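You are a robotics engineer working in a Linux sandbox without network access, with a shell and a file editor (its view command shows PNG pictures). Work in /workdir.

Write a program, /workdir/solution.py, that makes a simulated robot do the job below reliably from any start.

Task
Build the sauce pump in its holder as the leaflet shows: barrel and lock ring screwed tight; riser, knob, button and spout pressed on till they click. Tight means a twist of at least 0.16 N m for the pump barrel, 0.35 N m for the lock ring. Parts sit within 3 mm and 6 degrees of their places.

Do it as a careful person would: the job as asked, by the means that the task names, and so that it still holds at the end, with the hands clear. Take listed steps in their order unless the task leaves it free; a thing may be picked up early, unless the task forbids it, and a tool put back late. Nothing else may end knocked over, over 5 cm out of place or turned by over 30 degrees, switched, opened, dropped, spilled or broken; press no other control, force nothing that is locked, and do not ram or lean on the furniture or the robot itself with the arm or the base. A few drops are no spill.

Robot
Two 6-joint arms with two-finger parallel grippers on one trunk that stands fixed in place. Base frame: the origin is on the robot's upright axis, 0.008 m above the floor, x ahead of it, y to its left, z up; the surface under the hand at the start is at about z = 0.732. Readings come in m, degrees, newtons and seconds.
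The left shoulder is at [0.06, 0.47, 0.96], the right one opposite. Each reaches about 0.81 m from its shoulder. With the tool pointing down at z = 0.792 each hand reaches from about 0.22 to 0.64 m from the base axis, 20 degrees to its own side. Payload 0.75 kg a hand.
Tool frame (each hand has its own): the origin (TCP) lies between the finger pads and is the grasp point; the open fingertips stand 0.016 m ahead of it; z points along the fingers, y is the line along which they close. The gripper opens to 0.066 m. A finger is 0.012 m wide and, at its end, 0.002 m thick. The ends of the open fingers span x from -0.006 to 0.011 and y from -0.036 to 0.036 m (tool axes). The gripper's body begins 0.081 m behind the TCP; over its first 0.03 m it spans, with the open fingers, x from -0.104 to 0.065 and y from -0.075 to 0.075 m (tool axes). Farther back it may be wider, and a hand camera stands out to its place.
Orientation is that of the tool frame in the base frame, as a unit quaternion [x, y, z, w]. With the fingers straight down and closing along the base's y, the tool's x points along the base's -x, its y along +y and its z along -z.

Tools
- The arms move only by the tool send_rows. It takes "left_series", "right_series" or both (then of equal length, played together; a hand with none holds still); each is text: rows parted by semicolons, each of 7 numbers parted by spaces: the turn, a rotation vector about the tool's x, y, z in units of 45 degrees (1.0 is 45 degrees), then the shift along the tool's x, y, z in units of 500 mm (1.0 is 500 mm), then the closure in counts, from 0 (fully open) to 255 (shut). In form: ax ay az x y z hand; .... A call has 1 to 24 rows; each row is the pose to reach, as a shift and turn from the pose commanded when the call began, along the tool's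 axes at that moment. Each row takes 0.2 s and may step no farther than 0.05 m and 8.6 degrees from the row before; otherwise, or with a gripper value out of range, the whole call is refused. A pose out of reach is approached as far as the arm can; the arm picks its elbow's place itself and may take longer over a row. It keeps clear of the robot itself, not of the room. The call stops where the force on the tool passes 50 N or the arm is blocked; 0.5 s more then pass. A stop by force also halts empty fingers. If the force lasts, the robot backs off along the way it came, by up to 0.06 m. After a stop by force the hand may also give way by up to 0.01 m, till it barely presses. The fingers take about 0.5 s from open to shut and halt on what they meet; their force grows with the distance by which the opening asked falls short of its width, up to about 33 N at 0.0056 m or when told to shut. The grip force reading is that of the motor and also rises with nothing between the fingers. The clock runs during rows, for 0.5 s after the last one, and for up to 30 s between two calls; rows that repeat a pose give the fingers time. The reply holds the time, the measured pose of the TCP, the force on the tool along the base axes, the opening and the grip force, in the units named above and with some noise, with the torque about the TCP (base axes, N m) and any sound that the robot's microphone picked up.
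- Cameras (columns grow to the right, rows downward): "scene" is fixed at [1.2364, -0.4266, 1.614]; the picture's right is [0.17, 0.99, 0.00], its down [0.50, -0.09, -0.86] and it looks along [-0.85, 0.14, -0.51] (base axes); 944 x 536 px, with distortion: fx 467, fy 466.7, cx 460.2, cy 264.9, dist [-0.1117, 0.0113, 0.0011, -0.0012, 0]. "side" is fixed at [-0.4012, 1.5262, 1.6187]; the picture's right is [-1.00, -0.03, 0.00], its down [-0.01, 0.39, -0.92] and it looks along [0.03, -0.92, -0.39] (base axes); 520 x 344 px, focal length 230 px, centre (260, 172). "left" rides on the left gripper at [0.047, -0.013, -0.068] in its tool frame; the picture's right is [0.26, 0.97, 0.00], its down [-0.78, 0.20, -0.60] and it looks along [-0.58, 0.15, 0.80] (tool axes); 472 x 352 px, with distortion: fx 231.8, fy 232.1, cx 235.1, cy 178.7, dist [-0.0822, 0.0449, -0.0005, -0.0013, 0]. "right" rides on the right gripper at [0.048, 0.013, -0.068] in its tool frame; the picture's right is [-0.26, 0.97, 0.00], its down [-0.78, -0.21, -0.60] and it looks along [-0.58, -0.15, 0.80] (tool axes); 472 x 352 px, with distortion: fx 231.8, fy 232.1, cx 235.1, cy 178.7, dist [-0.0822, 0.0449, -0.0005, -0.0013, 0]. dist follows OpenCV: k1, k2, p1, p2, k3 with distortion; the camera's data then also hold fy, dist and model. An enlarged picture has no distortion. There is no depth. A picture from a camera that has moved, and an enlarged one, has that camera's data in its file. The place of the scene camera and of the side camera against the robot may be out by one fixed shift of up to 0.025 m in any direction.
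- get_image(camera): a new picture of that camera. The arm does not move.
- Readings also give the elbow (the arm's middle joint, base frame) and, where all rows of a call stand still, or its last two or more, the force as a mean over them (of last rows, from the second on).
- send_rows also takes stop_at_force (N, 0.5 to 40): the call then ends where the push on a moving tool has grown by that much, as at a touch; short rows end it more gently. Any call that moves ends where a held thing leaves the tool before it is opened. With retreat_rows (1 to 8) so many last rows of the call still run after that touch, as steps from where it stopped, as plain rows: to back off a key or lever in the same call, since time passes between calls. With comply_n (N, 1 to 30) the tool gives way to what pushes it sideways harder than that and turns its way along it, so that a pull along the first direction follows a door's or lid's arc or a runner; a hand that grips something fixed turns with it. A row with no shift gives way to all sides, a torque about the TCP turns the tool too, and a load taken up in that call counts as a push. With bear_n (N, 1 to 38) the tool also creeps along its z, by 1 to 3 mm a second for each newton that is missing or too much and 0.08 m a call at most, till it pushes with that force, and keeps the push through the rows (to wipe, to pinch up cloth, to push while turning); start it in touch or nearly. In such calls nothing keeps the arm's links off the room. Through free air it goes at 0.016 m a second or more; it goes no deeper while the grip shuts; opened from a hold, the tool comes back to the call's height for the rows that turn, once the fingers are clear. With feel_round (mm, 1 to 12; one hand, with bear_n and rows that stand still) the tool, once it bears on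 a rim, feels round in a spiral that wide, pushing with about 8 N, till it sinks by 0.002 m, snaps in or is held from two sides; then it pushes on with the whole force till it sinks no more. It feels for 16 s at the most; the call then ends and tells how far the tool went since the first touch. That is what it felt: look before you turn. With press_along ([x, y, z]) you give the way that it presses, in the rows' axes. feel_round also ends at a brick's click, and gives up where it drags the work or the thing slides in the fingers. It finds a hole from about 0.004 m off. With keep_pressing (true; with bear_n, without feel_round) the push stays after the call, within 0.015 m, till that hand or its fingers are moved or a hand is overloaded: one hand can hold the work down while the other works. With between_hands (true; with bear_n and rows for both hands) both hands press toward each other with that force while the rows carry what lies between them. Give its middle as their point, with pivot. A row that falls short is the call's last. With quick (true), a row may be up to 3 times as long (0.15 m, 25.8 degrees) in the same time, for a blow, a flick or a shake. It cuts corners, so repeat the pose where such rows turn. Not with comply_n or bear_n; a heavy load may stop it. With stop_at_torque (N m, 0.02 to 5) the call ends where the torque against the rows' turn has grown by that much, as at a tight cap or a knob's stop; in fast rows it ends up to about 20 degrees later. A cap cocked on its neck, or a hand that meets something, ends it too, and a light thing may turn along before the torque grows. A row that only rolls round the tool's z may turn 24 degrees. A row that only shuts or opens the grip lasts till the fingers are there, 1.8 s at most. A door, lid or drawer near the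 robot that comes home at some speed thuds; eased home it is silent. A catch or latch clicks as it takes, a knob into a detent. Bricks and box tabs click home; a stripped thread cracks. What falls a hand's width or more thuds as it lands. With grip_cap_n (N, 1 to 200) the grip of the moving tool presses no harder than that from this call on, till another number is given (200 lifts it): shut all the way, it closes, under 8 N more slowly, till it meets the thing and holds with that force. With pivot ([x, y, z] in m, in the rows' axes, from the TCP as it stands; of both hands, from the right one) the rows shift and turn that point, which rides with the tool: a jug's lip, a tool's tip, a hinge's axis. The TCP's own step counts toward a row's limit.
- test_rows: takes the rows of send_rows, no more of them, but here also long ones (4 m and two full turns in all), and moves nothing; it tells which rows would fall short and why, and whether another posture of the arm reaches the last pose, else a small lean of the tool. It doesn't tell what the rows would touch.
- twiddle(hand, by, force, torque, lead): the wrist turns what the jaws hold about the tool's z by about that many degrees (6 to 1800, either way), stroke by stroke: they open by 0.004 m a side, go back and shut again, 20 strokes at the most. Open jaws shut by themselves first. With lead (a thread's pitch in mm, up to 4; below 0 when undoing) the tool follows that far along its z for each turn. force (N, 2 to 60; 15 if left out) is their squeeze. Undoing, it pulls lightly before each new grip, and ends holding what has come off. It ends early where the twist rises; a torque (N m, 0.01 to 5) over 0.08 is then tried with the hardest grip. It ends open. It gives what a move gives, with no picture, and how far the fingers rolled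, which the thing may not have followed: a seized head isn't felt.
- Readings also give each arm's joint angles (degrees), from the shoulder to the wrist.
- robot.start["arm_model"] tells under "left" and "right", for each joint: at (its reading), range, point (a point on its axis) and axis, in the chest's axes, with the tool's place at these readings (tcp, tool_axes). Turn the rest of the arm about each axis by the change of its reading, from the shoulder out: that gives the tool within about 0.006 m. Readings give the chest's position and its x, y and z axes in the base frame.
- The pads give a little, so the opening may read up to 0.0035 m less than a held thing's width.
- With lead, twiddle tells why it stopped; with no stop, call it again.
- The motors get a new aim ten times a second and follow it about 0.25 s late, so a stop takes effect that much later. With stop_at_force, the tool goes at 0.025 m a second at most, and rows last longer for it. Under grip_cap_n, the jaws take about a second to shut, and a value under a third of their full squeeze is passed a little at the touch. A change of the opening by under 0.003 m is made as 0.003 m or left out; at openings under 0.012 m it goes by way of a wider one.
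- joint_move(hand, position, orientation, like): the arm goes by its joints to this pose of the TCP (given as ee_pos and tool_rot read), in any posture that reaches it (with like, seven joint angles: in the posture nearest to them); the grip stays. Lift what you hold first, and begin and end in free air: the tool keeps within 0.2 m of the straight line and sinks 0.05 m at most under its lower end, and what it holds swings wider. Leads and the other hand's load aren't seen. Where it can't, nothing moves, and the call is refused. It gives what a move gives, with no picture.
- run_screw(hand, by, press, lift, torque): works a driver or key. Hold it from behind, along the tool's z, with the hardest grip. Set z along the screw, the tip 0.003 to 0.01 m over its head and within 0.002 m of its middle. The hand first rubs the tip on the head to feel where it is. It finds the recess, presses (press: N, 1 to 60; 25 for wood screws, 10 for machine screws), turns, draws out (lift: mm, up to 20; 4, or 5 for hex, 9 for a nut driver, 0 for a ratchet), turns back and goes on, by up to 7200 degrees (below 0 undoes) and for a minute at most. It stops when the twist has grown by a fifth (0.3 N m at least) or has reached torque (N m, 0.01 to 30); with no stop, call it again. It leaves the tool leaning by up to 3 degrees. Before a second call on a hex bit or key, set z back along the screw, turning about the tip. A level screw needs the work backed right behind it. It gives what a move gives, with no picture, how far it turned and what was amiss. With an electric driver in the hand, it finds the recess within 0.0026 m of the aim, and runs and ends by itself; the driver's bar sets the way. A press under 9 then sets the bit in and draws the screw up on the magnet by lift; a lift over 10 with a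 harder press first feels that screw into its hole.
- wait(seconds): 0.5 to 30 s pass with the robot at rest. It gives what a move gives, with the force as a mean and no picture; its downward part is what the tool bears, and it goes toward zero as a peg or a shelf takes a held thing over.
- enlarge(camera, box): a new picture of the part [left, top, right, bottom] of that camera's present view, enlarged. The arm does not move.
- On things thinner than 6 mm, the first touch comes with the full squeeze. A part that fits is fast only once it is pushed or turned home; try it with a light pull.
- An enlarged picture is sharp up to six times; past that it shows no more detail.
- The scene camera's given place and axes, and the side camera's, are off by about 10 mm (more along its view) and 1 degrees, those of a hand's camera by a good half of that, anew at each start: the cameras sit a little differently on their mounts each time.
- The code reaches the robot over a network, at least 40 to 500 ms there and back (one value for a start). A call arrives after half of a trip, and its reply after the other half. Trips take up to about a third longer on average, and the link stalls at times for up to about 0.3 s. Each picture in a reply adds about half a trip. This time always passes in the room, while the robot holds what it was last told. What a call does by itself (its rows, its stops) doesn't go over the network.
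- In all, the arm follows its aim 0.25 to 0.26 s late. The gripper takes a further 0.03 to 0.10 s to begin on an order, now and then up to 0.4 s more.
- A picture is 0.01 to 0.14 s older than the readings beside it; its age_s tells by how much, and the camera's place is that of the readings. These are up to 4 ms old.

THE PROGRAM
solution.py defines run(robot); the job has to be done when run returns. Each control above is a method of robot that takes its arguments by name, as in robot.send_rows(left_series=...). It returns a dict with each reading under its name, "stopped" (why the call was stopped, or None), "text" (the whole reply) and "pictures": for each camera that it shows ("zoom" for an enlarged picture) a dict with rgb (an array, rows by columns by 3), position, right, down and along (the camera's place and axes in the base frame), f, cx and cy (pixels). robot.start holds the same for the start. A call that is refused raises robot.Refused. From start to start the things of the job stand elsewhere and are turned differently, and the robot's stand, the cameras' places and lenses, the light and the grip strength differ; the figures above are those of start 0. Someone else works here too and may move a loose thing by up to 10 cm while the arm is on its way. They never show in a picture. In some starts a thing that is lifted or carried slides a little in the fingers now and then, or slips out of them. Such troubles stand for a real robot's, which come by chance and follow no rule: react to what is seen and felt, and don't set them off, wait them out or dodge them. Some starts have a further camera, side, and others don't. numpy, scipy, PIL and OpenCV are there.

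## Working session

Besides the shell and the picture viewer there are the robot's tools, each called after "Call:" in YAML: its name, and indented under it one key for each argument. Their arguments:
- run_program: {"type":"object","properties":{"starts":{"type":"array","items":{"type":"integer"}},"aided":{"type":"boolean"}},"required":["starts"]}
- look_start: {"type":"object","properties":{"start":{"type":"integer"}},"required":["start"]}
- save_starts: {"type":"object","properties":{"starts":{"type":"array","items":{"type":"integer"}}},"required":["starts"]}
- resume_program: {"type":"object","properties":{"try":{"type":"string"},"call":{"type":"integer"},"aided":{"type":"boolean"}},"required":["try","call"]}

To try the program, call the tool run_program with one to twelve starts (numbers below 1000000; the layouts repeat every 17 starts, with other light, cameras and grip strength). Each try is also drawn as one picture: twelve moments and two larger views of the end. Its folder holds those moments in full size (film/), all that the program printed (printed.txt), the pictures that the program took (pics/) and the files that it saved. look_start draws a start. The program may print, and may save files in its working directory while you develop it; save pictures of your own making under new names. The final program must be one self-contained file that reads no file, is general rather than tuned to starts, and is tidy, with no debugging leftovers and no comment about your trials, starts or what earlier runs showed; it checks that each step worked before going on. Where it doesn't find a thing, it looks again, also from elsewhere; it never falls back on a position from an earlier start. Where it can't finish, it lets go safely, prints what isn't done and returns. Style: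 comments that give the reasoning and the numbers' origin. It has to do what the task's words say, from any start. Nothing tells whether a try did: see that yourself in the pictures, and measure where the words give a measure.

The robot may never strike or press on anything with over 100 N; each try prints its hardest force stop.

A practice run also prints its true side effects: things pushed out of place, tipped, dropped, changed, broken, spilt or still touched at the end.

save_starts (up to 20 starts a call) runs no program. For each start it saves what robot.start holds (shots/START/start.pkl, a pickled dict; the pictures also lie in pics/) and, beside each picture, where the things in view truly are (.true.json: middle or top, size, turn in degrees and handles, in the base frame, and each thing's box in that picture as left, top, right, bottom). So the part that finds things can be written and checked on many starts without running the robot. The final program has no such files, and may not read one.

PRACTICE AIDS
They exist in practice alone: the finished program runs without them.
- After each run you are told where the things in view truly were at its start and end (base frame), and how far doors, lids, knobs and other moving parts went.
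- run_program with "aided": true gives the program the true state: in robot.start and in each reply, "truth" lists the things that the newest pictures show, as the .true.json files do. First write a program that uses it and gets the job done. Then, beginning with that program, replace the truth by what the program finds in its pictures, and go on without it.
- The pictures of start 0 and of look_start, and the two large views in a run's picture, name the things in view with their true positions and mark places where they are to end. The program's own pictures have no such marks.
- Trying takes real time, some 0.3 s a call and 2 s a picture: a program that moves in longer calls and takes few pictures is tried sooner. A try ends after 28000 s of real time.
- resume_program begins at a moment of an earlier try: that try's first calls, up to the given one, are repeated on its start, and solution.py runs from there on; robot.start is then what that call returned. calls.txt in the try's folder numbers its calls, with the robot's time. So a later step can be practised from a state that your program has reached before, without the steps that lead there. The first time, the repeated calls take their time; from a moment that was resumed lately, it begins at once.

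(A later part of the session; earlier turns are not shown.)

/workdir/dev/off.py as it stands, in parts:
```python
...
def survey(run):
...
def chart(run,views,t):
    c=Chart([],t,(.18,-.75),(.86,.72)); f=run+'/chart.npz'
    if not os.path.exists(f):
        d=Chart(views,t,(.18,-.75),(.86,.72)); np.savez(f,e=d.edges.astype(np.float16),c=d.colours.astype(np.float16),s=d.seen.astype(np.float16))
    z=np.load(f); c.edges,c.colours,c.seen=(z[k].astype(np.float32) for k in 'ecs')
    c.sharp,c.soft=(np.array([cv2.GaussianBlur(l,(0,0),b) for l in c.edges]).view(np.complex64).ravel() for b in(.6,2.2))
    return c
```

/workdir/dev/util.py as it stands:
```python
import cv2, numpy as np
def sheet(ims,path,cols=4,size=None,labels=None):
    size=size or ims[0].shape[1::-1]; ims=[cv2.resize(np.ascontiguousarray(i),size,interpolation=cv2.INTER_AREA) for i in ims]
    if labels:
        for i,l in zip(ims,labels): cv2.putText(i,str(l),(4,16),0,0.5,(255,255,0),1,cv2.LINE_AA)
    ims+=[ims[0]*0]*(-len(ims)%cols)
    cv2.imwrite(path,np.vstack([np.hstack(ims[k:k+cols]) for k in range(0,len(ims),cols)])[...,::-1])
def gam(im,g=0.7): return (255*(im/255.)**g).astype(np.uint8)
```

View /workdir/tmp/a.png

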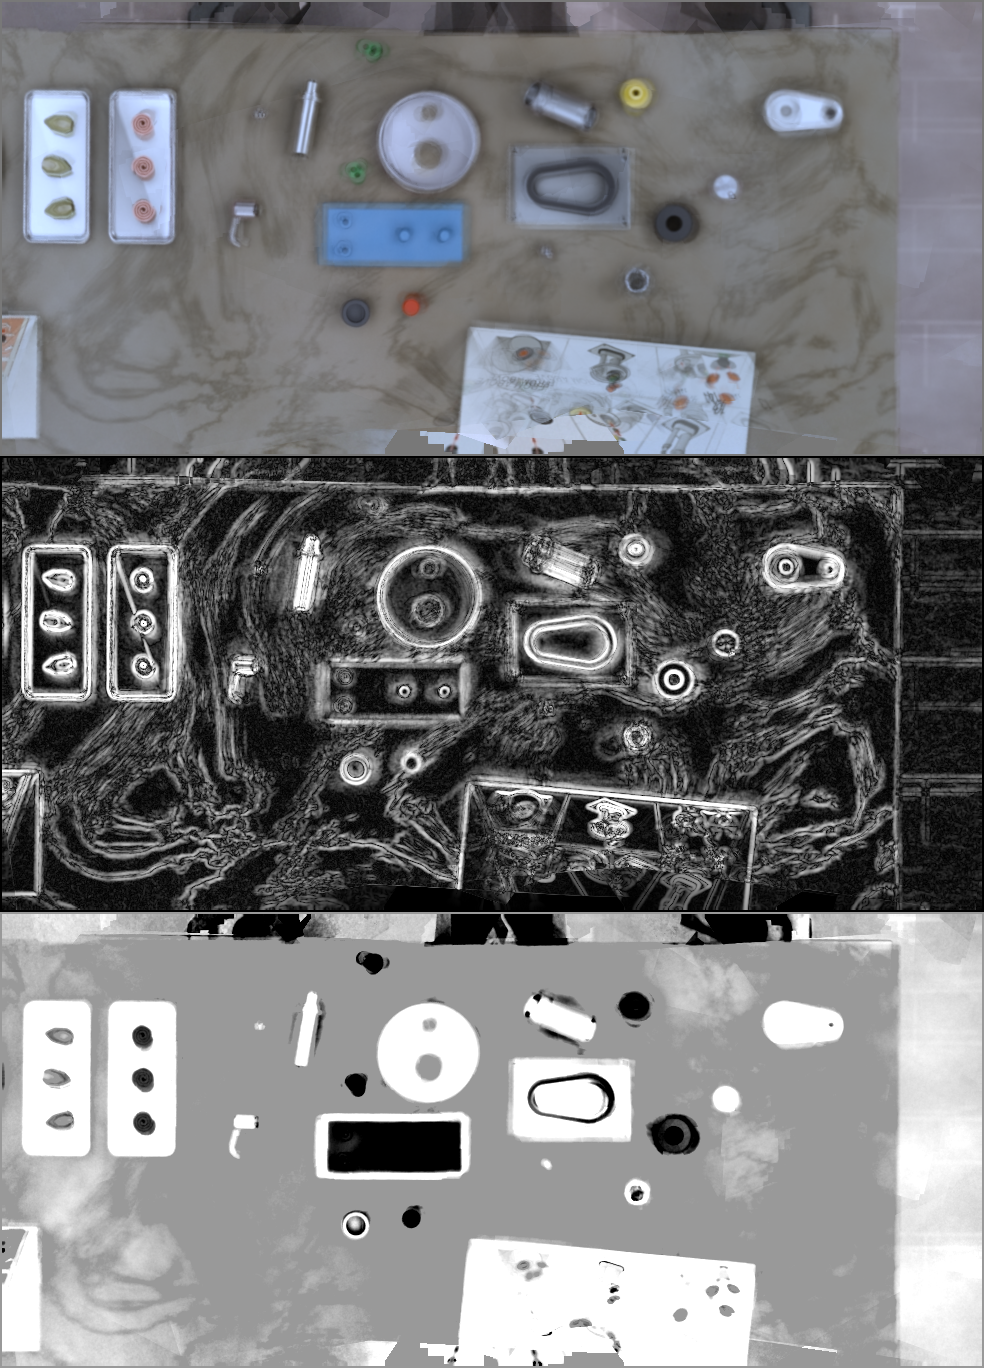

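Call:
run_program:
  starts: [26,27,28,29,30,31,32,33]
  aided: true

```text
start 26: the program ran to its end; ended at 129 s after 70 calls; force stops 0; side effects: none; picture: runs/013_start26/film.png
truly, at the start (base frame, m): valve block middle [0.328, -0.08, 0.748], turned -172.0 degrees; valve ball middle [0.577, -0.362, 0.747], turned 154.0 degrees; return spring middle [0.357, 0.1, 0.754], turned -36.0 degrees; piston middle [0.288, 0.053, 0.784], turned -24.0 degrees; rod guide middle [0.297, 0.182, 0.743], turned 175.0 degrees; pump lid middle [0.353, -0.29, 0.738], turned -145.0 degrees; portion ring middle [0.533, -0.207, 0.736], turned -99.0 degrees; pump barrel middle [0.475, 0.288, 0.756], turned -96.0 degrees; riser pipe middle [0.463, -0.079, 0.754], turned 168.0 degrees; lock ring middle [0.555, 0.155, 0.742], turned 112.0 degrees; pump knob middle [0.634, -0.393, 0.743], turned -158.0 degrees; colour button middle [0.669, -0.296, 0.739], turned 88.0 degrees; spout middle [0.425, -0.482, 0.741], turned -136.0 degrees; drying board middle [0.543, -0.388, 0.742], turned -87.0 degrees; pump leaflet middle [0.764, 0.014, 0.864], turned -96.0 degrees
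truly, at the end (base frame, m): valve block middle [0.328, -0.08, 0.748], turned -172.0 degrees; valve ball middle [0.577, -0.362, 0.747], turned 154.0 degrees; valve ball middle [0.574, -0.154, 0.739], turned 12.0 degrees; return spring middle [0.357, 0.1, 0.754], turned -36.0 degrees; piston middle [0.288, 0.053, 0.784], turned -24.0 degrees; rod guide middle [0.297, 0.182, 0.743], turned 175.0 degrees; pump lid middle [0.353, -0.29, 0.738], turned -145.0 degrees; portion ring middle [0.3, -0.473, 0.736], turned -168.0 degrees; pump barrel middle [0.475, 0.288, 0.756], turned -96.0 degrees; riser pipe middle [0.463, -0.079, 0.754], turned 168.0 degrees; lock ring middle [0.555, 0.155, 0.742], turned 112.0 degrees; pump knob middle [0.634, -0.393, 0.743], turned -158.0 degrees; colour button middle [0.669, -0.296, 0.739], turned 88.0 degrees; spout middle [0.425, -0.482, 0.741], turned -136.0 degrees; ham rose middle [0.375, -0.723, 0.743], turned -107.0 degrees; ham rose middle [0.44, -0.721, 0.743], turned 108.0 degrees
off None [ 0.3 -1.3  2.  -0.2 -0.7  0.1]
0.7316 0.55 4.8

start 27: the program ran to its end; ended at 105 s after 70 calls; force stops 0; side effects: none; picture: runs/013_start27/film.png
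truly, at the start (base frame, m): valve block middle [0.307, -0.087, 0.752], turned 78.0 degrees; valve ball middle [0.362, -0.47, 0.743], turned -161.0 degrees; valve ball middle [0.585, -0.464, 0.751], turned 149.0 degrees; return spring middle [0.379, 0.043, 0.757], turned -23.0 degrees; piston middle [0.451, 0.066, 0.788], turned -131.0 degrees; rod guide middle [0.263, 0.087, 0.747], turned -172.0 degrees; pump lid middle [0.381, -0.355, 0.742], turned 79.0 degrees; portion ring middle [0.329, -0.59, 0.739], turned -146.0 degrees; portion ring middle [0.559, -0.638, 0.739], turned -152.0 degrees; pump barrel middle [0.372, 0.227, 0.76], turned -160.0 degrees; riser pipe middle [0.431, -0.08, 0.751], turned -17.0 degrees; lock ring middle [0.579, -0.022, 0.746], turned -62.0 degrees; pump knob middle [0.77, -0.475, 0.746], turned 119.0 degrees; colour button middle [0.358, -0.517, 0.742], turned 115.0 degrees; spout middle [0.573, -0.185, 0.745], turned 126.0 degrees; drying board middle [0.552, -0.472, 0.746], turned -91.0 degrees
truly, at the end (base frame, m): valve block middle [0.307, -0.087, 0.752], turned 78.0 degrees; valve ball middle [0.362, -0.47, 0.743], turned -161.0 degrees; valve ball middle [0.585, -0.464, 0.751], turned 149.0 degrees; return spring middle [0.379, 0.043, 0.757], turned -23.0 degrees; piston middle [0.451, 0.066, 0.788], turned -131.0 degrees; rod guide middle [0.263, 0.087, 0.747], turned -172.0 degrees; pump lid middle [0.381, -0.355, 0.742], turned 79.0 degrees; portion ring middle [0.329, -0.59, 0.739], turned -146.0 degrees; portion ring middle [0.559, -0.638, 0.739], turned -152.0 degrees; pump barrel middle [0.372, 0.227, 0.76], turned -160.0 degrees; riser pipe middle [0.431, -0.08, 0.751], turned -17.0 degrees; lock ring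 middle [0.579, -0.022, 0.746], turned -62.0 degrees; pump knob middle [0.77, -0.475, 0.746], turned 119.0 degrees; colour button middle [0.358, -0.517, 0.742], turned 115.0 degrees; spout middle [0.573, -0.185, 0.745], turned 126.0 degrees; drying board middle [0.552, -0.472, 0.746], turned -91.0 degrees
0.7336 0.75 6.8

start 28: the program ran to its end; ended at 119 s after 70 calls; force stops 0; side effects: none; picture: runs/013_start28/film.png
truly, at the start (base frame, m): valve block middle [0.352, -0.082, 0.749], turned -169.0 degrees; valve ball middle [0.331, -0.46, 0.74], turned 150.0 degrees; return spring middle [0.491, 0.13, 0.755], turned 71.0 degrees; piston middle [0.587, 0.004, 0.785], turned -140.0 degrees; rod guide middle [0.411, 0.163, 0.744], turned 19.0 degrees; pump lid middle [0.394, -0.317, 0.739], turned -139.0 degrees; portion ring middle [0.44, -0.607, 0.737], turned 170.0 degrees; portion ring middle [0.594, -0.598, 0.737], turned -176.0 degrees; pump barrel middle [0.451, 0.0, 0.758], turned 92.0 degrees; riser pipe middle [0.36, -0.544, 0.747], turned -6.0 degrees; lock ring middle [0.519, 0.239, 0.743], turned 43.0 degrees; pump knob middle [0.639, -0.153, 0.744], turned 115.0 degrees; colour button middle [0.518, -0.489, 0.74], turned 161.0 degrees; spout middle [0.519, -0.681, 0.742], turned -171.0 degrees; drying board middle [0.601, -0.437, 0.743], turned -87.0 degrees
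truly, at the end (base frame, m): valve block middle [0.352, -0.082, 0.749], turned -169.0 degrees; valve ball middle [0.331, -0.46, 0.74], turned 150.0 degrees; return spring middle [0.491, 0.13, 0.755], turned 71.0 degrees; piston middle [0.587, 0.004, 0.785], turned -140.0 degrees; rod guide middle [0.411, 0.163, 0.744], turned 19.0 degrees; pump lid middle [0.394, -0.317, 0.739], turned -139.0 degrees; portion ring middle [0.44, -0.607, 0.737], turned 170.0 degrees; portion ring middle [0.594, -0.598, 0.737], turned -176.0 degrees; pump barrel middle [0.451, 0.0, 0.758], turned 92.0 degrees; riser pipe middle [0.36, -0.544, 0.747], turned -6.0 degrees; lock ring middle [0.519, 0.239, 0.743], turned 43.0 degrees; pump knob middle [0.639, -0.153, 0.744], turned 115.0 degrees; colour button middle [0.518, -0.489, 0.74], turned 161.0 degrees; spout middle [0.519, -0.681, 0.742], turned -171.0 degrees
off None [-0.  -0.9  1.8 -0.1 -0.5 -0.2]
off None [ 0.1  1.  -2.1  0.1  0.5 -0.6]
off None [-0.5 -0.2 -0.3  1.9  0.7 -1.8]
0.7311 0.7 5.7

start 29: the program ran to its end; ended at 103 s after 70 calls; force stops 0; side effects: none; picture: runs/013_start29/film.png
truly, at the start (base frame, m): valve block middle [0.353, 0.161, 0.758], turned 91.0 degrees; valve ball middle [0.326, -0.406, 0.749], turned 46.0 degrees; valve ball middle [0.716, -0.363, 0.749], turned -154.0 degrees; return spring middle [0.726, 0.283, 0.763], turned 34.0 degrees; piston middle [0.498, 0.206, 0.794], turned -104.0 degrees; rod guide middle [0.62, 0.101, 0.753], turned -77.0 degrees; pump lid middle [0.404, -0.206, 0.748], turned -93.0 degrees; portion ring middle [0.267, -0.233, 0.745], turned -4.0 degrees; portion ring middle [0.449, -0.461, 0.745], turned -132.0 degrees;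 pump barrel middle [0.453, 0.102, 0.766], turned -162.0 degrees; riser pipe middle [0.647, -0.068, 0.755], turned -53.0 degrees; lock ring middle [0.344, -0.069, 0.752], turned -98.0 degrees; pump knob middle [0.349, -0.35, 0.752], turned -29.0 degrees; colour button middle [0.544, -0.143, 0.748], turned 54.0 degrees; spout middle [0.265, -0.489, 0.75], turned -159.0 degrees; drying board middle [0.549, -0.291, 0.752], turned -95.0 degrees
truly, at the end (base frame, m): valve block middle [0.353, 0.161, 0.758], turned 91.0 degrees; valve ball middle [0.326, -0.406, 0.749], turned 46.0 degrees; valve ball middle [0.716, -0.363, 0.749], turned -154.0 degrees; return spring middle [0.726, 0.283, 0.763], turned 34.0 degrees; piston middle [0.498, 0.206, 0.794], turned -104.0 degrees; rod guide middle [0.62, 0.101, 0.753], turned -77.0 degrees; pump lid middle [0.404, -0.206, 0.748], turned -93.0 degrees; portion ring middle [0.267, -0.233, 0.745], turned -4.0 degrees; portion ring middle [0.449, -0.461, 0.745], turned -132.0 degrees; pump barrel middle [0.453, 0.102, 0.766], turned -162.0 degrees; riser pipe middle [0.647, -0.068, 0.755], turned -53.0 degrees; lock ring middle [0.344, -0.069, 0.752], turned -98.0 degrees; pump knob middle [0.349, -0.35, 0.752], turned -29.0 degrees; colour button middle [0.544, -0.143, 0.748], turned 54.0 degrees; spout middle [0.265, -0.489, 0.75], turned -159.0 degrees; ham rose middle [0.35, -0.653, 0.753], turned -112.0 degrees
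0.7426 0.6 6.0

start 30: the program ran to its end; ended at 103 s after 70 calls; force stops 0; side effects: none; picture: runs/013_start30/film.png
truly, at the start (base frame, m): valve block middle [0.452, 0.2, 0.751], turned -169.0 degrees; valve ball middle [0.425, -0.382, 0.742], turned 129.0 degrees; valve ball middle [0.578, -0.154, 0.742], turned -141.0 degrees; return spring middle [0.594, 0.105, 0.757], turned 54.0 degrees; piston middle [0.411, 0.401, 0.787], turned -79.0 degrees; rod guide middle [0.4, 0.307, 0.746], turned 29.0 degrees; pump lid middle [0.398, -0.226, 0.741], turned -102.0 degrees; portion ring middle [0.311, -0.104, 0.739], turned -99.0 degrees; portion ring middle [0.366, -0.429, 0.739], turned -78.0 degrees; pump barrel middle [0.65, 0.274, 0.759], turned 9.0 degrees; riser pipe middle [0.38, -0.027, 0.749], turned -13.0 degrees; lock ring middle [0.628, -0.047, 0.745], turned 125.0 degrees; pump knob middle [0.274, -0.348, 0.746], turned 116.0 degrees; colour button middle [0.372, -0.506, 0.742], turned 109.0 degrees; spout middle [0.58, -0.263, 0.752], turned -76.0 degrees; drying board middle [0.559, -0.297, 0.745], turned -84.0 degrees
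truly, at the end (base frame, m): valve block middle [0.452, 0.2, 0.751], turned -169.0 degrees; valve ball middle [0.425, -0.382, 0.742], turned 129.0 degrees; valve ball middle [0.578, -0.154, 0.742], turned -141.0 degrees; return spring middle [0.594, 0.105, 0.757], turned 54.0 degrees; piston middle [0.411, 0.401, 0.787], turned -79.0 degrees; rod guide middle [0.4, 0.307, 0.746], turned 29.0 degrees; pump lid middle [0.398, -0.226, 0.741], turned -102.0 degrees; portion ring middle [0.311, -0.104, 0.739], turned -99.0 degrees; portion ring middle [0.366, -0.429, 0.739], turned -78.0 degrees; pump barrel middle [0.65, 0.274, 0.759], turned 9.0 degrees; riser pipe middle [0.38, -0.027, 0.749], turned -13.0 degrees; lock ring middle [0.628, -0.047, 0.745], turned 125.0 degrees; pump knob middle [0.274, -0.348, 0.746], turned 116.0 degrees; colour button middle [0.372, -0.506, 0.742], turned 109.0 degrees; spout middle [0.58, -0.263, 0.752], turned -76.0 degrees; ham rose middle [0.353, -0.657, 0.746], turned -112.0 degrees
0.7347 0.7 6.9

start 31: the program ran to its end; ended at 102 s after 70 calls; force stops 0; side effects: none; picture: runs/013_start31/film.png
truly, at the start (base frame, m): valve block middle [0.399, 0.376, 0.759], turned -12.0 degrees; valve ball middle [0.586, -0.34, 0.75], turned -35.0 degrees; valve ball middle [0.54, -0.053, 0.758], turned 4.0 degrees; return spring middle [0.547, 0.256, 0.764], turned 8.0 degrees; piston middle [0.446, 0.253, 0.795], turned -152.0 degrees; rod guide middle [0.608, 0.144, 0.754], turned 41.0 degrees; pump lid middle [0.384, -0.12, 0.749], turned 103.0 degrees; portion ring middle [0.357, -0.342, 0.746], turned -86.0 degrees; portion ring middle [0.398, -0.252, 0.746], turned -156.0 degrees; pump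 barrel middle [0.349, 0.125, 0.767], turned 12.0 degrees; riser pipe middle [0.596, -0.056, 0.762], turned -120.0 degrees; lock ring middle [0.425, 0.482, 0.753], turned 146.0 degrees; pump knob middle [0.324, -0.29, 0.753], turned -83.0 degrees; colour button middle [0.414, -0.299, 0.75], turned -72.0 degrees; spout middle [0.451, 0.043, 0.762], turned 15.0 degrees; drying board middle [0.566, -0.152, 0.753], turned -91.0 degrees
truly, at the end (base frame, m): valve block middle [0.399, 0.376, 0.759], turned -12.0 degrees; valve ball middle [0.54, -0.053, 0.758], turned 4.0 degrees; return spring middle [0.547, 0.256, 0.764], turned 8.0 degrees; piston middle [0.446, 0.253, 0.795], turned -152.0 degrees; rod guide middle [0.608, 0.144, 0.754], turned 41.0 degrees; pump lid middle [0.384, -0.12, 0.749], turned 103.0 degrees; portion ring middle [0.357, -0.342, 0.746], turned -86.0 degrees; portion ring middle [0.398, -0.252, 0.746], turned -156.0 degrees; pump barrel middle [0.349, 0.125, 0.767], turned 12.0 degrees; riser pipe middle [0.596, -0.056, 0.762], turned -120.0 degrees; lock ring middle [0.425, 0.482, 0.753], turned 146.0 degrees; pump knob middle [0.324, -0.29, 0.753], turned -83.0 degrees; colour button middle [0.414, -0.299, 0.75], turned -72.0 degrees; spout middle [0.451, 0.043, 0.762], turned 15.0 degrees; ham rose middle [0.398, -0.537, 0.754], turned -107.0 degrees; ham rose middle [0.463, -0.535, 0.754], turned 109.0 degrees
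0.7426 1.16 7.4

start 32: the program ran to its end; ended at 100 s after 70 calls; force stops 0; side effects: none; picture: runs/013_start32/film.png
truly, at the start (base frame, m): valve block middle [0.444, 0.127, 0.758], turned -175.0 degrees; valve ball middle [0.651, -0.158, 0.749], turned -8.0 degrees; valve ball middle [0.611, -0.076, 0.749], turned -56.0 degrees; return spring middle [0.645, 0.198, 0.764], turned 157.0 degrees; piston middle [0.487, 0.265, 0.794], turned 12.0 degrees; rod guide middle [0.548, 0.155, 0.753], turned -95.0 degrees; pump lid middle [0.399, -0.253, 0.748], turned -82.0 degrees; portion ring middle [0.474, -0.402, 0.746], turned 26.0 degrees; portion ring middle [0.323, -0.536, 0.746], turned -85.0 degrees; pump barrel middle [0.333, -0.045, 0.766], turned -61.0 degrees; riser pipe middle [0.359, -0.453, 0.756], turned 18.0 degrees; lock ring middle [0.621, 0.067, 0.752], turned -95.0 degrees; pump knob middle [0.57, -0.163, 0.753], turned -141.0 degrees; colour button middle [0.389, -0.372, 0.749], turned 69.0 degrees; spout middle [0.641, -0.306, 0.757], turned -104.0 degrees; drying board middle [0.594, -0.325, 0.752], turned -78.0 degrees
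truly, at the end (base frame, m): valve block middle [0.444, 0.127, 0.758], turned -175.0 degrees; valve ball middle [0.611, -0.076, 0.749], turned -56.0 degrees; return spring middle [0.645, 0.198, 0.764], turned 157.0 degrees; piston middle [0.487, 0.265, 0.794], turned 12.0 degrees; rod guide middle [0.548, 0.155, 0.753], turned -95.0 degrees; pump lid middle [0.399, -0.253, 0.748], turned -82.0 degrees; portion ring middle [0.474, -0.402, 0.746], turned 26.0 degrees; portion ring middle [0.323, -0.536, 0.746], turned -85.0 degrees; pump barrel middle [0.333, -0.045, 0.766], turned -61.0 degrees; riser pipe middle [0.359, -0.453, 0.756], turned 18.0 degrees; lock ring middle [0.621, 0.067, 0.752], turned -95.0 degrees; colour button middle [0.389, -0.372, 0.749], turned 69.0 degrees; spout middle [0.641, -0.306, 0.757], turned -104.0 degrees; ham rose middle [0.378, -0.687, 0.753], turned -109.0 degrees; ham rose middle [0.443, -0.687, 0.753], turned 106.0 degrees; ham dish middle [0.443, -0.69, 0.748], turned -92.0 degrees
off None [-0.3  1.4 -2.1  0.1  1.6 -0.8]
0.7425 0.6 5.6

start 33: the program ran to its end; ended at 100 s after 70 calls; force stops 0; side effects: none; picture: runs/013_start33/film.png
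truly, at the start (base frame, m): valve block middle [0.369, 0.217, 0.757], turned -174.0 degrees; valve ball middle [0.479, -0.073, 0.748], turned 67.0 degrees; return spring middle [0.401, 0.304, 0.762], turned -105.0 degrees; piston middle [0.598, -0.061, 0.793], turned -12.0 degrees; rod guide middle [0.582, 0.133, 0.752], turned -50.0 degrees; pump lid middle [0.349, -0.178, 0.747], turned 148.0 degrees; portion ring middle [0.318, -0.372, 0.744], turned 98.0 degrees; pump barrel middle [0.326, 0.06, 0.765], turned 21.0 degrees; riser pipe middle [0.589, -0.398, 0.754], turned 24.0 degrees; lock ring middle [0.323, 0.322, 0.751], turned 17.0 degrees; pump knob middle [0.466, -0.493, 0.751], turned -155.0 degrees; colour button middle [0.666, -0.127, 0.747], turned 91.0 degrees; spout middle [0.719, -0.255, 0.749], turned -128.0 degrees; drying board middle [0.558, -0.216, 0.751], turned -90.0 degrees; pump leaflet middle [0.73, 0.2, 0.872], turned -91.0 degrees
truly, at the end (base frame, m): valve block middle [0.369, 0.217, 0.757], turned -174.0 degrees; valve ball middle [0.452, -0.423, 0.748], turned -112.0 degrees; valve ball middle [0.479, -0.073, 0.748], turned 67.0 degrees; return spring middle [0.401, 0.304, 0.762], turned -105.0 degrees; piston middle [0.598, -0.061, 0.793], turned -12.0 degrees; pump lid middle [0.349, -0.178, 0.747], turned 148.0 degrees; portion ring middle [0.318, -0.372, 0.744], turned 98.0 degrees; portion ring middle [0.442, -0.344, 0.744], turned 167.0 degrees; pump barrel middle [0.326, 0.06, 0.765], turned 21.0 degrees; riser pipe middle [0.589, -0.398, 0.754], turned 24.0 degrees; lock ring middle [0.323, 0.322, 0.751], turned 17.0 degrees; pump knob middle [0.466, -0.493, 0.751], turned -155.0 degrees; colour button middle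 [0.666, -0.127, 0.747], turned 91.0 degrees; spout middle [0.719, -0.255, 0.749], turned -128.0 degrees; ham rose middle [0.393, -0.595, 0.752], turned -107.0 degrees; ham rose middle [0.458, -0.594, 0.752], turned 108.0 degrees
off None [-0.   0.4 -2.2 -0.1  1.  -0.4]
0.7405 0.77 6.5
```

```bash
cd /workdir && export OMP_NUM_THREADS=1 && (python3 tmp/d3.py 26 27 28 29 > tmp/o1 & python3 tmp/d3.py 30 31 32 33 > tmp/o2; wait; cat tmp/o1 tmp/o2)
cat > tmp/d5.py <<'EOF'
import sys; sys.path.insert(0,'/workdir/dev')
from off import *
rows=[]
for s in range(17,34):
    run=glob.glob(f'/workdir/runs/01[13]_start{s}')[0]; arms,views,t,truth=survey(run); c=chart(run,views,t); tiles=[]
    for n,L,m in(('barrel',6,1),('riser',4,1),('spout',3,1),('spring',10,1),('valve ball',2,2)):
        T=[x for x in truth if n in x['name']][:m]
        for i in range(m):
            if i>=len(T): tiles.append(np.zeros((88,88,3),np.uint8)); continue
            x=T[i]; L2=int(round((x['centre'][2]-t)/c.LAYER)) if n!='spring' else 10
            p=(np.array(x['centre'][:2])-c.low)/c.CELL; half=44 if n in('barrel','riser') else 28 if n!='valve ball' else 16
            im=cv2.getRectSubPix(np.exp(c.colours[L2]).astype(np.float32),(2*half,2*half),(float(p[1]),float(p[0])))
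            tiles.append(cv2.resize(np.clip(im*125,0,255).astype(np.uint8),(88,88),interpolation=cv2.INTER_CUBIC))
    rows.append(np.hstack(tiles))
rows.append(rows[0]*0)
cv2.imwrite('tmp/a.png',np.hstack([np.vstack(rows[:9]),np.vstack(rows[9:])])[...,::-1])
EOF
python3 tmp/d5.py
```

```text
26: hold 42|31 boar 37|17 leaf 37|20 lid 55|0 bloc 45|20 guid 54|4 butt 50|0 ring 53/52|6 ring 61|26 knob 51|25 pist 29|22 barr |21! pipe |23! spou 27|30! spri 27|17 ball 24/22|22! 8s
27: hold 49|34 boar 49|20 leaf 32|18 lid 55|0 bloc 49|23 guid 55|7 butt 55|0 ring 56/49|6 ring 61|27 knob 47|28 pist 53|14 barr |24! pipe |23! spou 29|33! spri 40|15 ball 34/33|27 8s
28: hold 49|31 boar 42|19 leaf 46|27 lid 52|0 bloc 49|19 guid 59|4 butt 58|1 ring 51/50|31 ring 60|30 knob 54|26 pist 52|18 barr |22! pipe |21! spou |33! spri 24|20 ball 13|30! 8s
29: hold 50|32 boar 49|22 leaf 57|34 lid 58|0 bloc 49|22 guid 54|8 butt 59|1 ring 56/49|5 ring 59|23 knob 47|26 pist 55|22 barr |25! pipe 20|23! spou |32! spri 25|18 ball |24! 8s
30: hold 49|33 boar 42|21 leaf 62|37 lid 57|0 bloc 55|29 guid 59|4 butt 57|1 ring 54/49|15 ring 54|24 knob 49|22 pist 56|28 barr |27! pipe |28! spou 32|35! spri 27|24 ball 25/20|26! 8s
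31: hold 40|30 boar 35|16 leaf 45|27 lid 54|0 bloc 50|19 guid 55|14 butt 51|3 ring 51/50|21 ring 48|22 knob 44|26 pist 59|22 barr |23! pipe |23! spou |35! spri 22|23! ball 19|27! 8s
32: hold 50|31 boar 43|17 leaf 39|23 lid 45|0 bloc 42|17 guid 59|6 butt 56|2 ring 55/52|28 ring 53|24 knob 53|25 pist 57|26 barr |26! pipe |24! spou |33! spri 39|19 ball 21/20|24! 8s
33: hold 50|36 boar 44|21 leaf 54|34 lid 62|0 bloc 47|25 guid 57|5 butt 56|0 ring 54/51|16 ring 28|22 knob 49|20 pist 52|27 barr |26! pipe |28! spou 35|36! spri 34|31 ball 24/21|27! 8s
```

View /workdir/tmp/a.png

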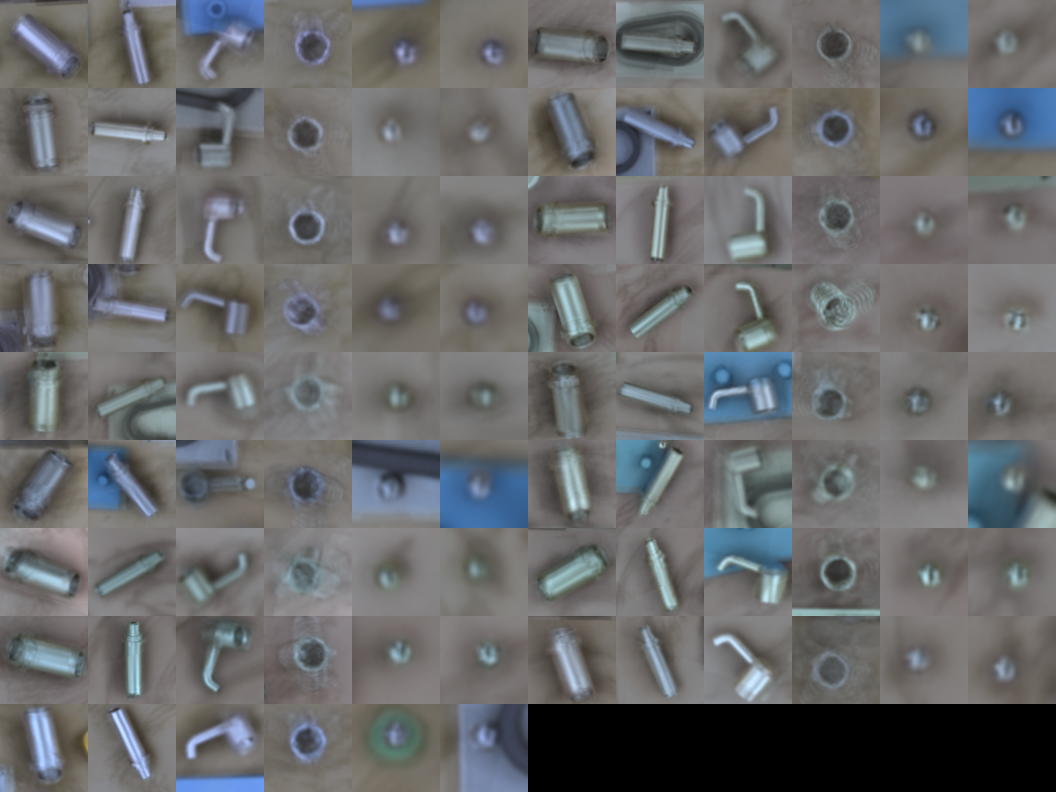

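```bash
cd /workdir
cat > tmp/d6.py <<'EOF'
import sys; sys.path.insert(0,'/workdir/dev')
from off import *
np.set_printoptions(precision=2,suppress=True,linewidth=220)
R={}
for s in range(17,34):
    run=glob.glob(f'/workdir/runs/01[13]_start{s}')[0]; arms,views,t,truth=survey(run); c=chart(run,views,t)
    col=c.colours[2][c.seen[2]>.3]; l=col.mean(1); w=np.median(col[l>np.percentile(l,96)],0); n=w-w[1]
    R.setdefault('neutral',[]).append([w.mean(),n[0],n[2]])
    for name,z,off in(('block',.032,0),('guide',.014,.016),('button',.014,0),('portion',.008,.009),('lock',.022,.02),('knob',.02,.016),('piston',.016,.011),('lid',.002,.055),('barrel',.045,0),('riser',.024,0),('valve ball',.012,0),('board',.006,.03),('spring',.04,.0155)):
        for x in [x for x in truth if name in x['name']][:1]:
            P=np.array(x['centre'][:2])+off*np.array([[np.cos(a),np.sin(a)] for a in np.arange(12)/12*6.28]); p=np.round((P-c.low)/c.CELL).astype(int)
            v=np.median(c.colours[int(round(z/.004)),p[:,0],p[:,1]],0)
            R.setdefault(name,[]).append([v.mean(),v[0]-v[1]-n[0],v[2]-v[1]-n[2]])
for k,v in R.items():
    v=np.array(v); print(f'{k:11s} min',v.min(0),'med',np.median(v,0),'max',v.max(0))
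print(np.array(R['neutral']).T)
for k in('barrel','riser','valve ball','spring'):
    n=np.array(R['neutral'])[:,1:]; v=np.array(R[k])[:,1:]
    if len(v)==len(n): print(k,1+(v*n).sum(1)/(n*n).sum(1))
EOF
python3 tmp/d6.py
```

```text
neutral     min [ 0.21 -0.22 -0.01] med [ 0.4  -0.12  0.07] max [0.59 0.02 0.26]
block       min [ 0.18 -0.25 -0.04] med [ 0.49 -0.03  0.02] max [0.65 0.02 0.23]
guide       min [-0.17 -0.04 -1.02] med [ 0.06  0.15 -0.62] max [ 0.17  0.26 -0.27]
button      min [-0.51  0.57 -0.73] med [-0.24  0.8  -0.29] max [0.01 1.23 0.16]
portion     min [-0.39 -0.48 -0.53] med [-0.18 -0.29 -0.38] max [-0.01 -0.   -0.11]
lock        min [ 0.22 -0.24 -0.06] med [ 0.41 -0.01  0.01] max [0.55 0.04 0.22]
knob        min [-0.86 -0.16 -0.12] med [-0.66  0.05 -0.03] max [-0.47  0.11  0.14]
piston      min [ 0.13 -0.24 -0.04] med [ 0.33 -0.01  0.  ] max [0.54 0.03 0.2 ]
lid         min [-0.06 -0.19 -0.06] med [ 0.27  0.01 -0.  ] max [0.41 0.06 0.18]
barrel      min [-0.1  -0.17 -0.07] med [ 0.18  0.01 -0.01] max [0.38 0.05 0.16]
riser       min [-0.05 -0.2  -0.03] med [ 0.29  0.   -0.01] max [0.61 0.05 0.21]
valve ball  min [-0.66 -0.14 -0.34] med [-0.18  0.03 -0.04] max [0.55 0.25 0.17]
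board       min [-0.11 -0.54  0.12] med [ 0.05 -0.31  0.19] max [ 0.25 -0.21  0.39]
spring      min [-0.27 -0.14 -0.2 ] med [-0.08  0.09 -0.05] max [0.09 0.2  0.1 ]
[[ 0.54  0.29  0.57  0.29  0.36  0.33  0.29  0.51  0.56  0.21  0.21  0.23  0.44  0.45  0.4   0.41  0.59]
 [-0.09 -0.06 -0.1  -0.09 -0.15 -0.17  0.01 -0.22 -0.15 -0.09  0.02 -0.14 -0.18 -0.12 -0.12 -0.2  -0.14]
 [ 0.24  0.09  0.19  0.22  0.03  0.23  0.03  0.07  0.26  0.03  0.01 -0.01  0.03  0.08  0.    0.03  0.12]]
barrel [ 0.96  1.19  0.6   0.72  0.72  0.77  1.09  1.02  0.87  1.16 -2.06  0.96  0.85  0.69  1.    1.04  0.67]
riser [ 0.89  1.13  0.92  0.89  0.84  0.84  0.24  1.12  1.07  0.94 -1.15  0.98  1.08  0.89  1.03  0.77  0.91]
valve ball [ 0.26  0.76 -0.09  0.49  1.14  0.76 -2.81  0.81  0.22  1.29 -1.22  0.77 -0.41 -0.23  0.95  1.1   0.59]
spring [ 0.1   0.1   0.19  0.12  0.39  0.54  0.03  0.14  0.26  0.23  1.21  0.43  0.57  0.09  0.72  0.54 -0.08]
```

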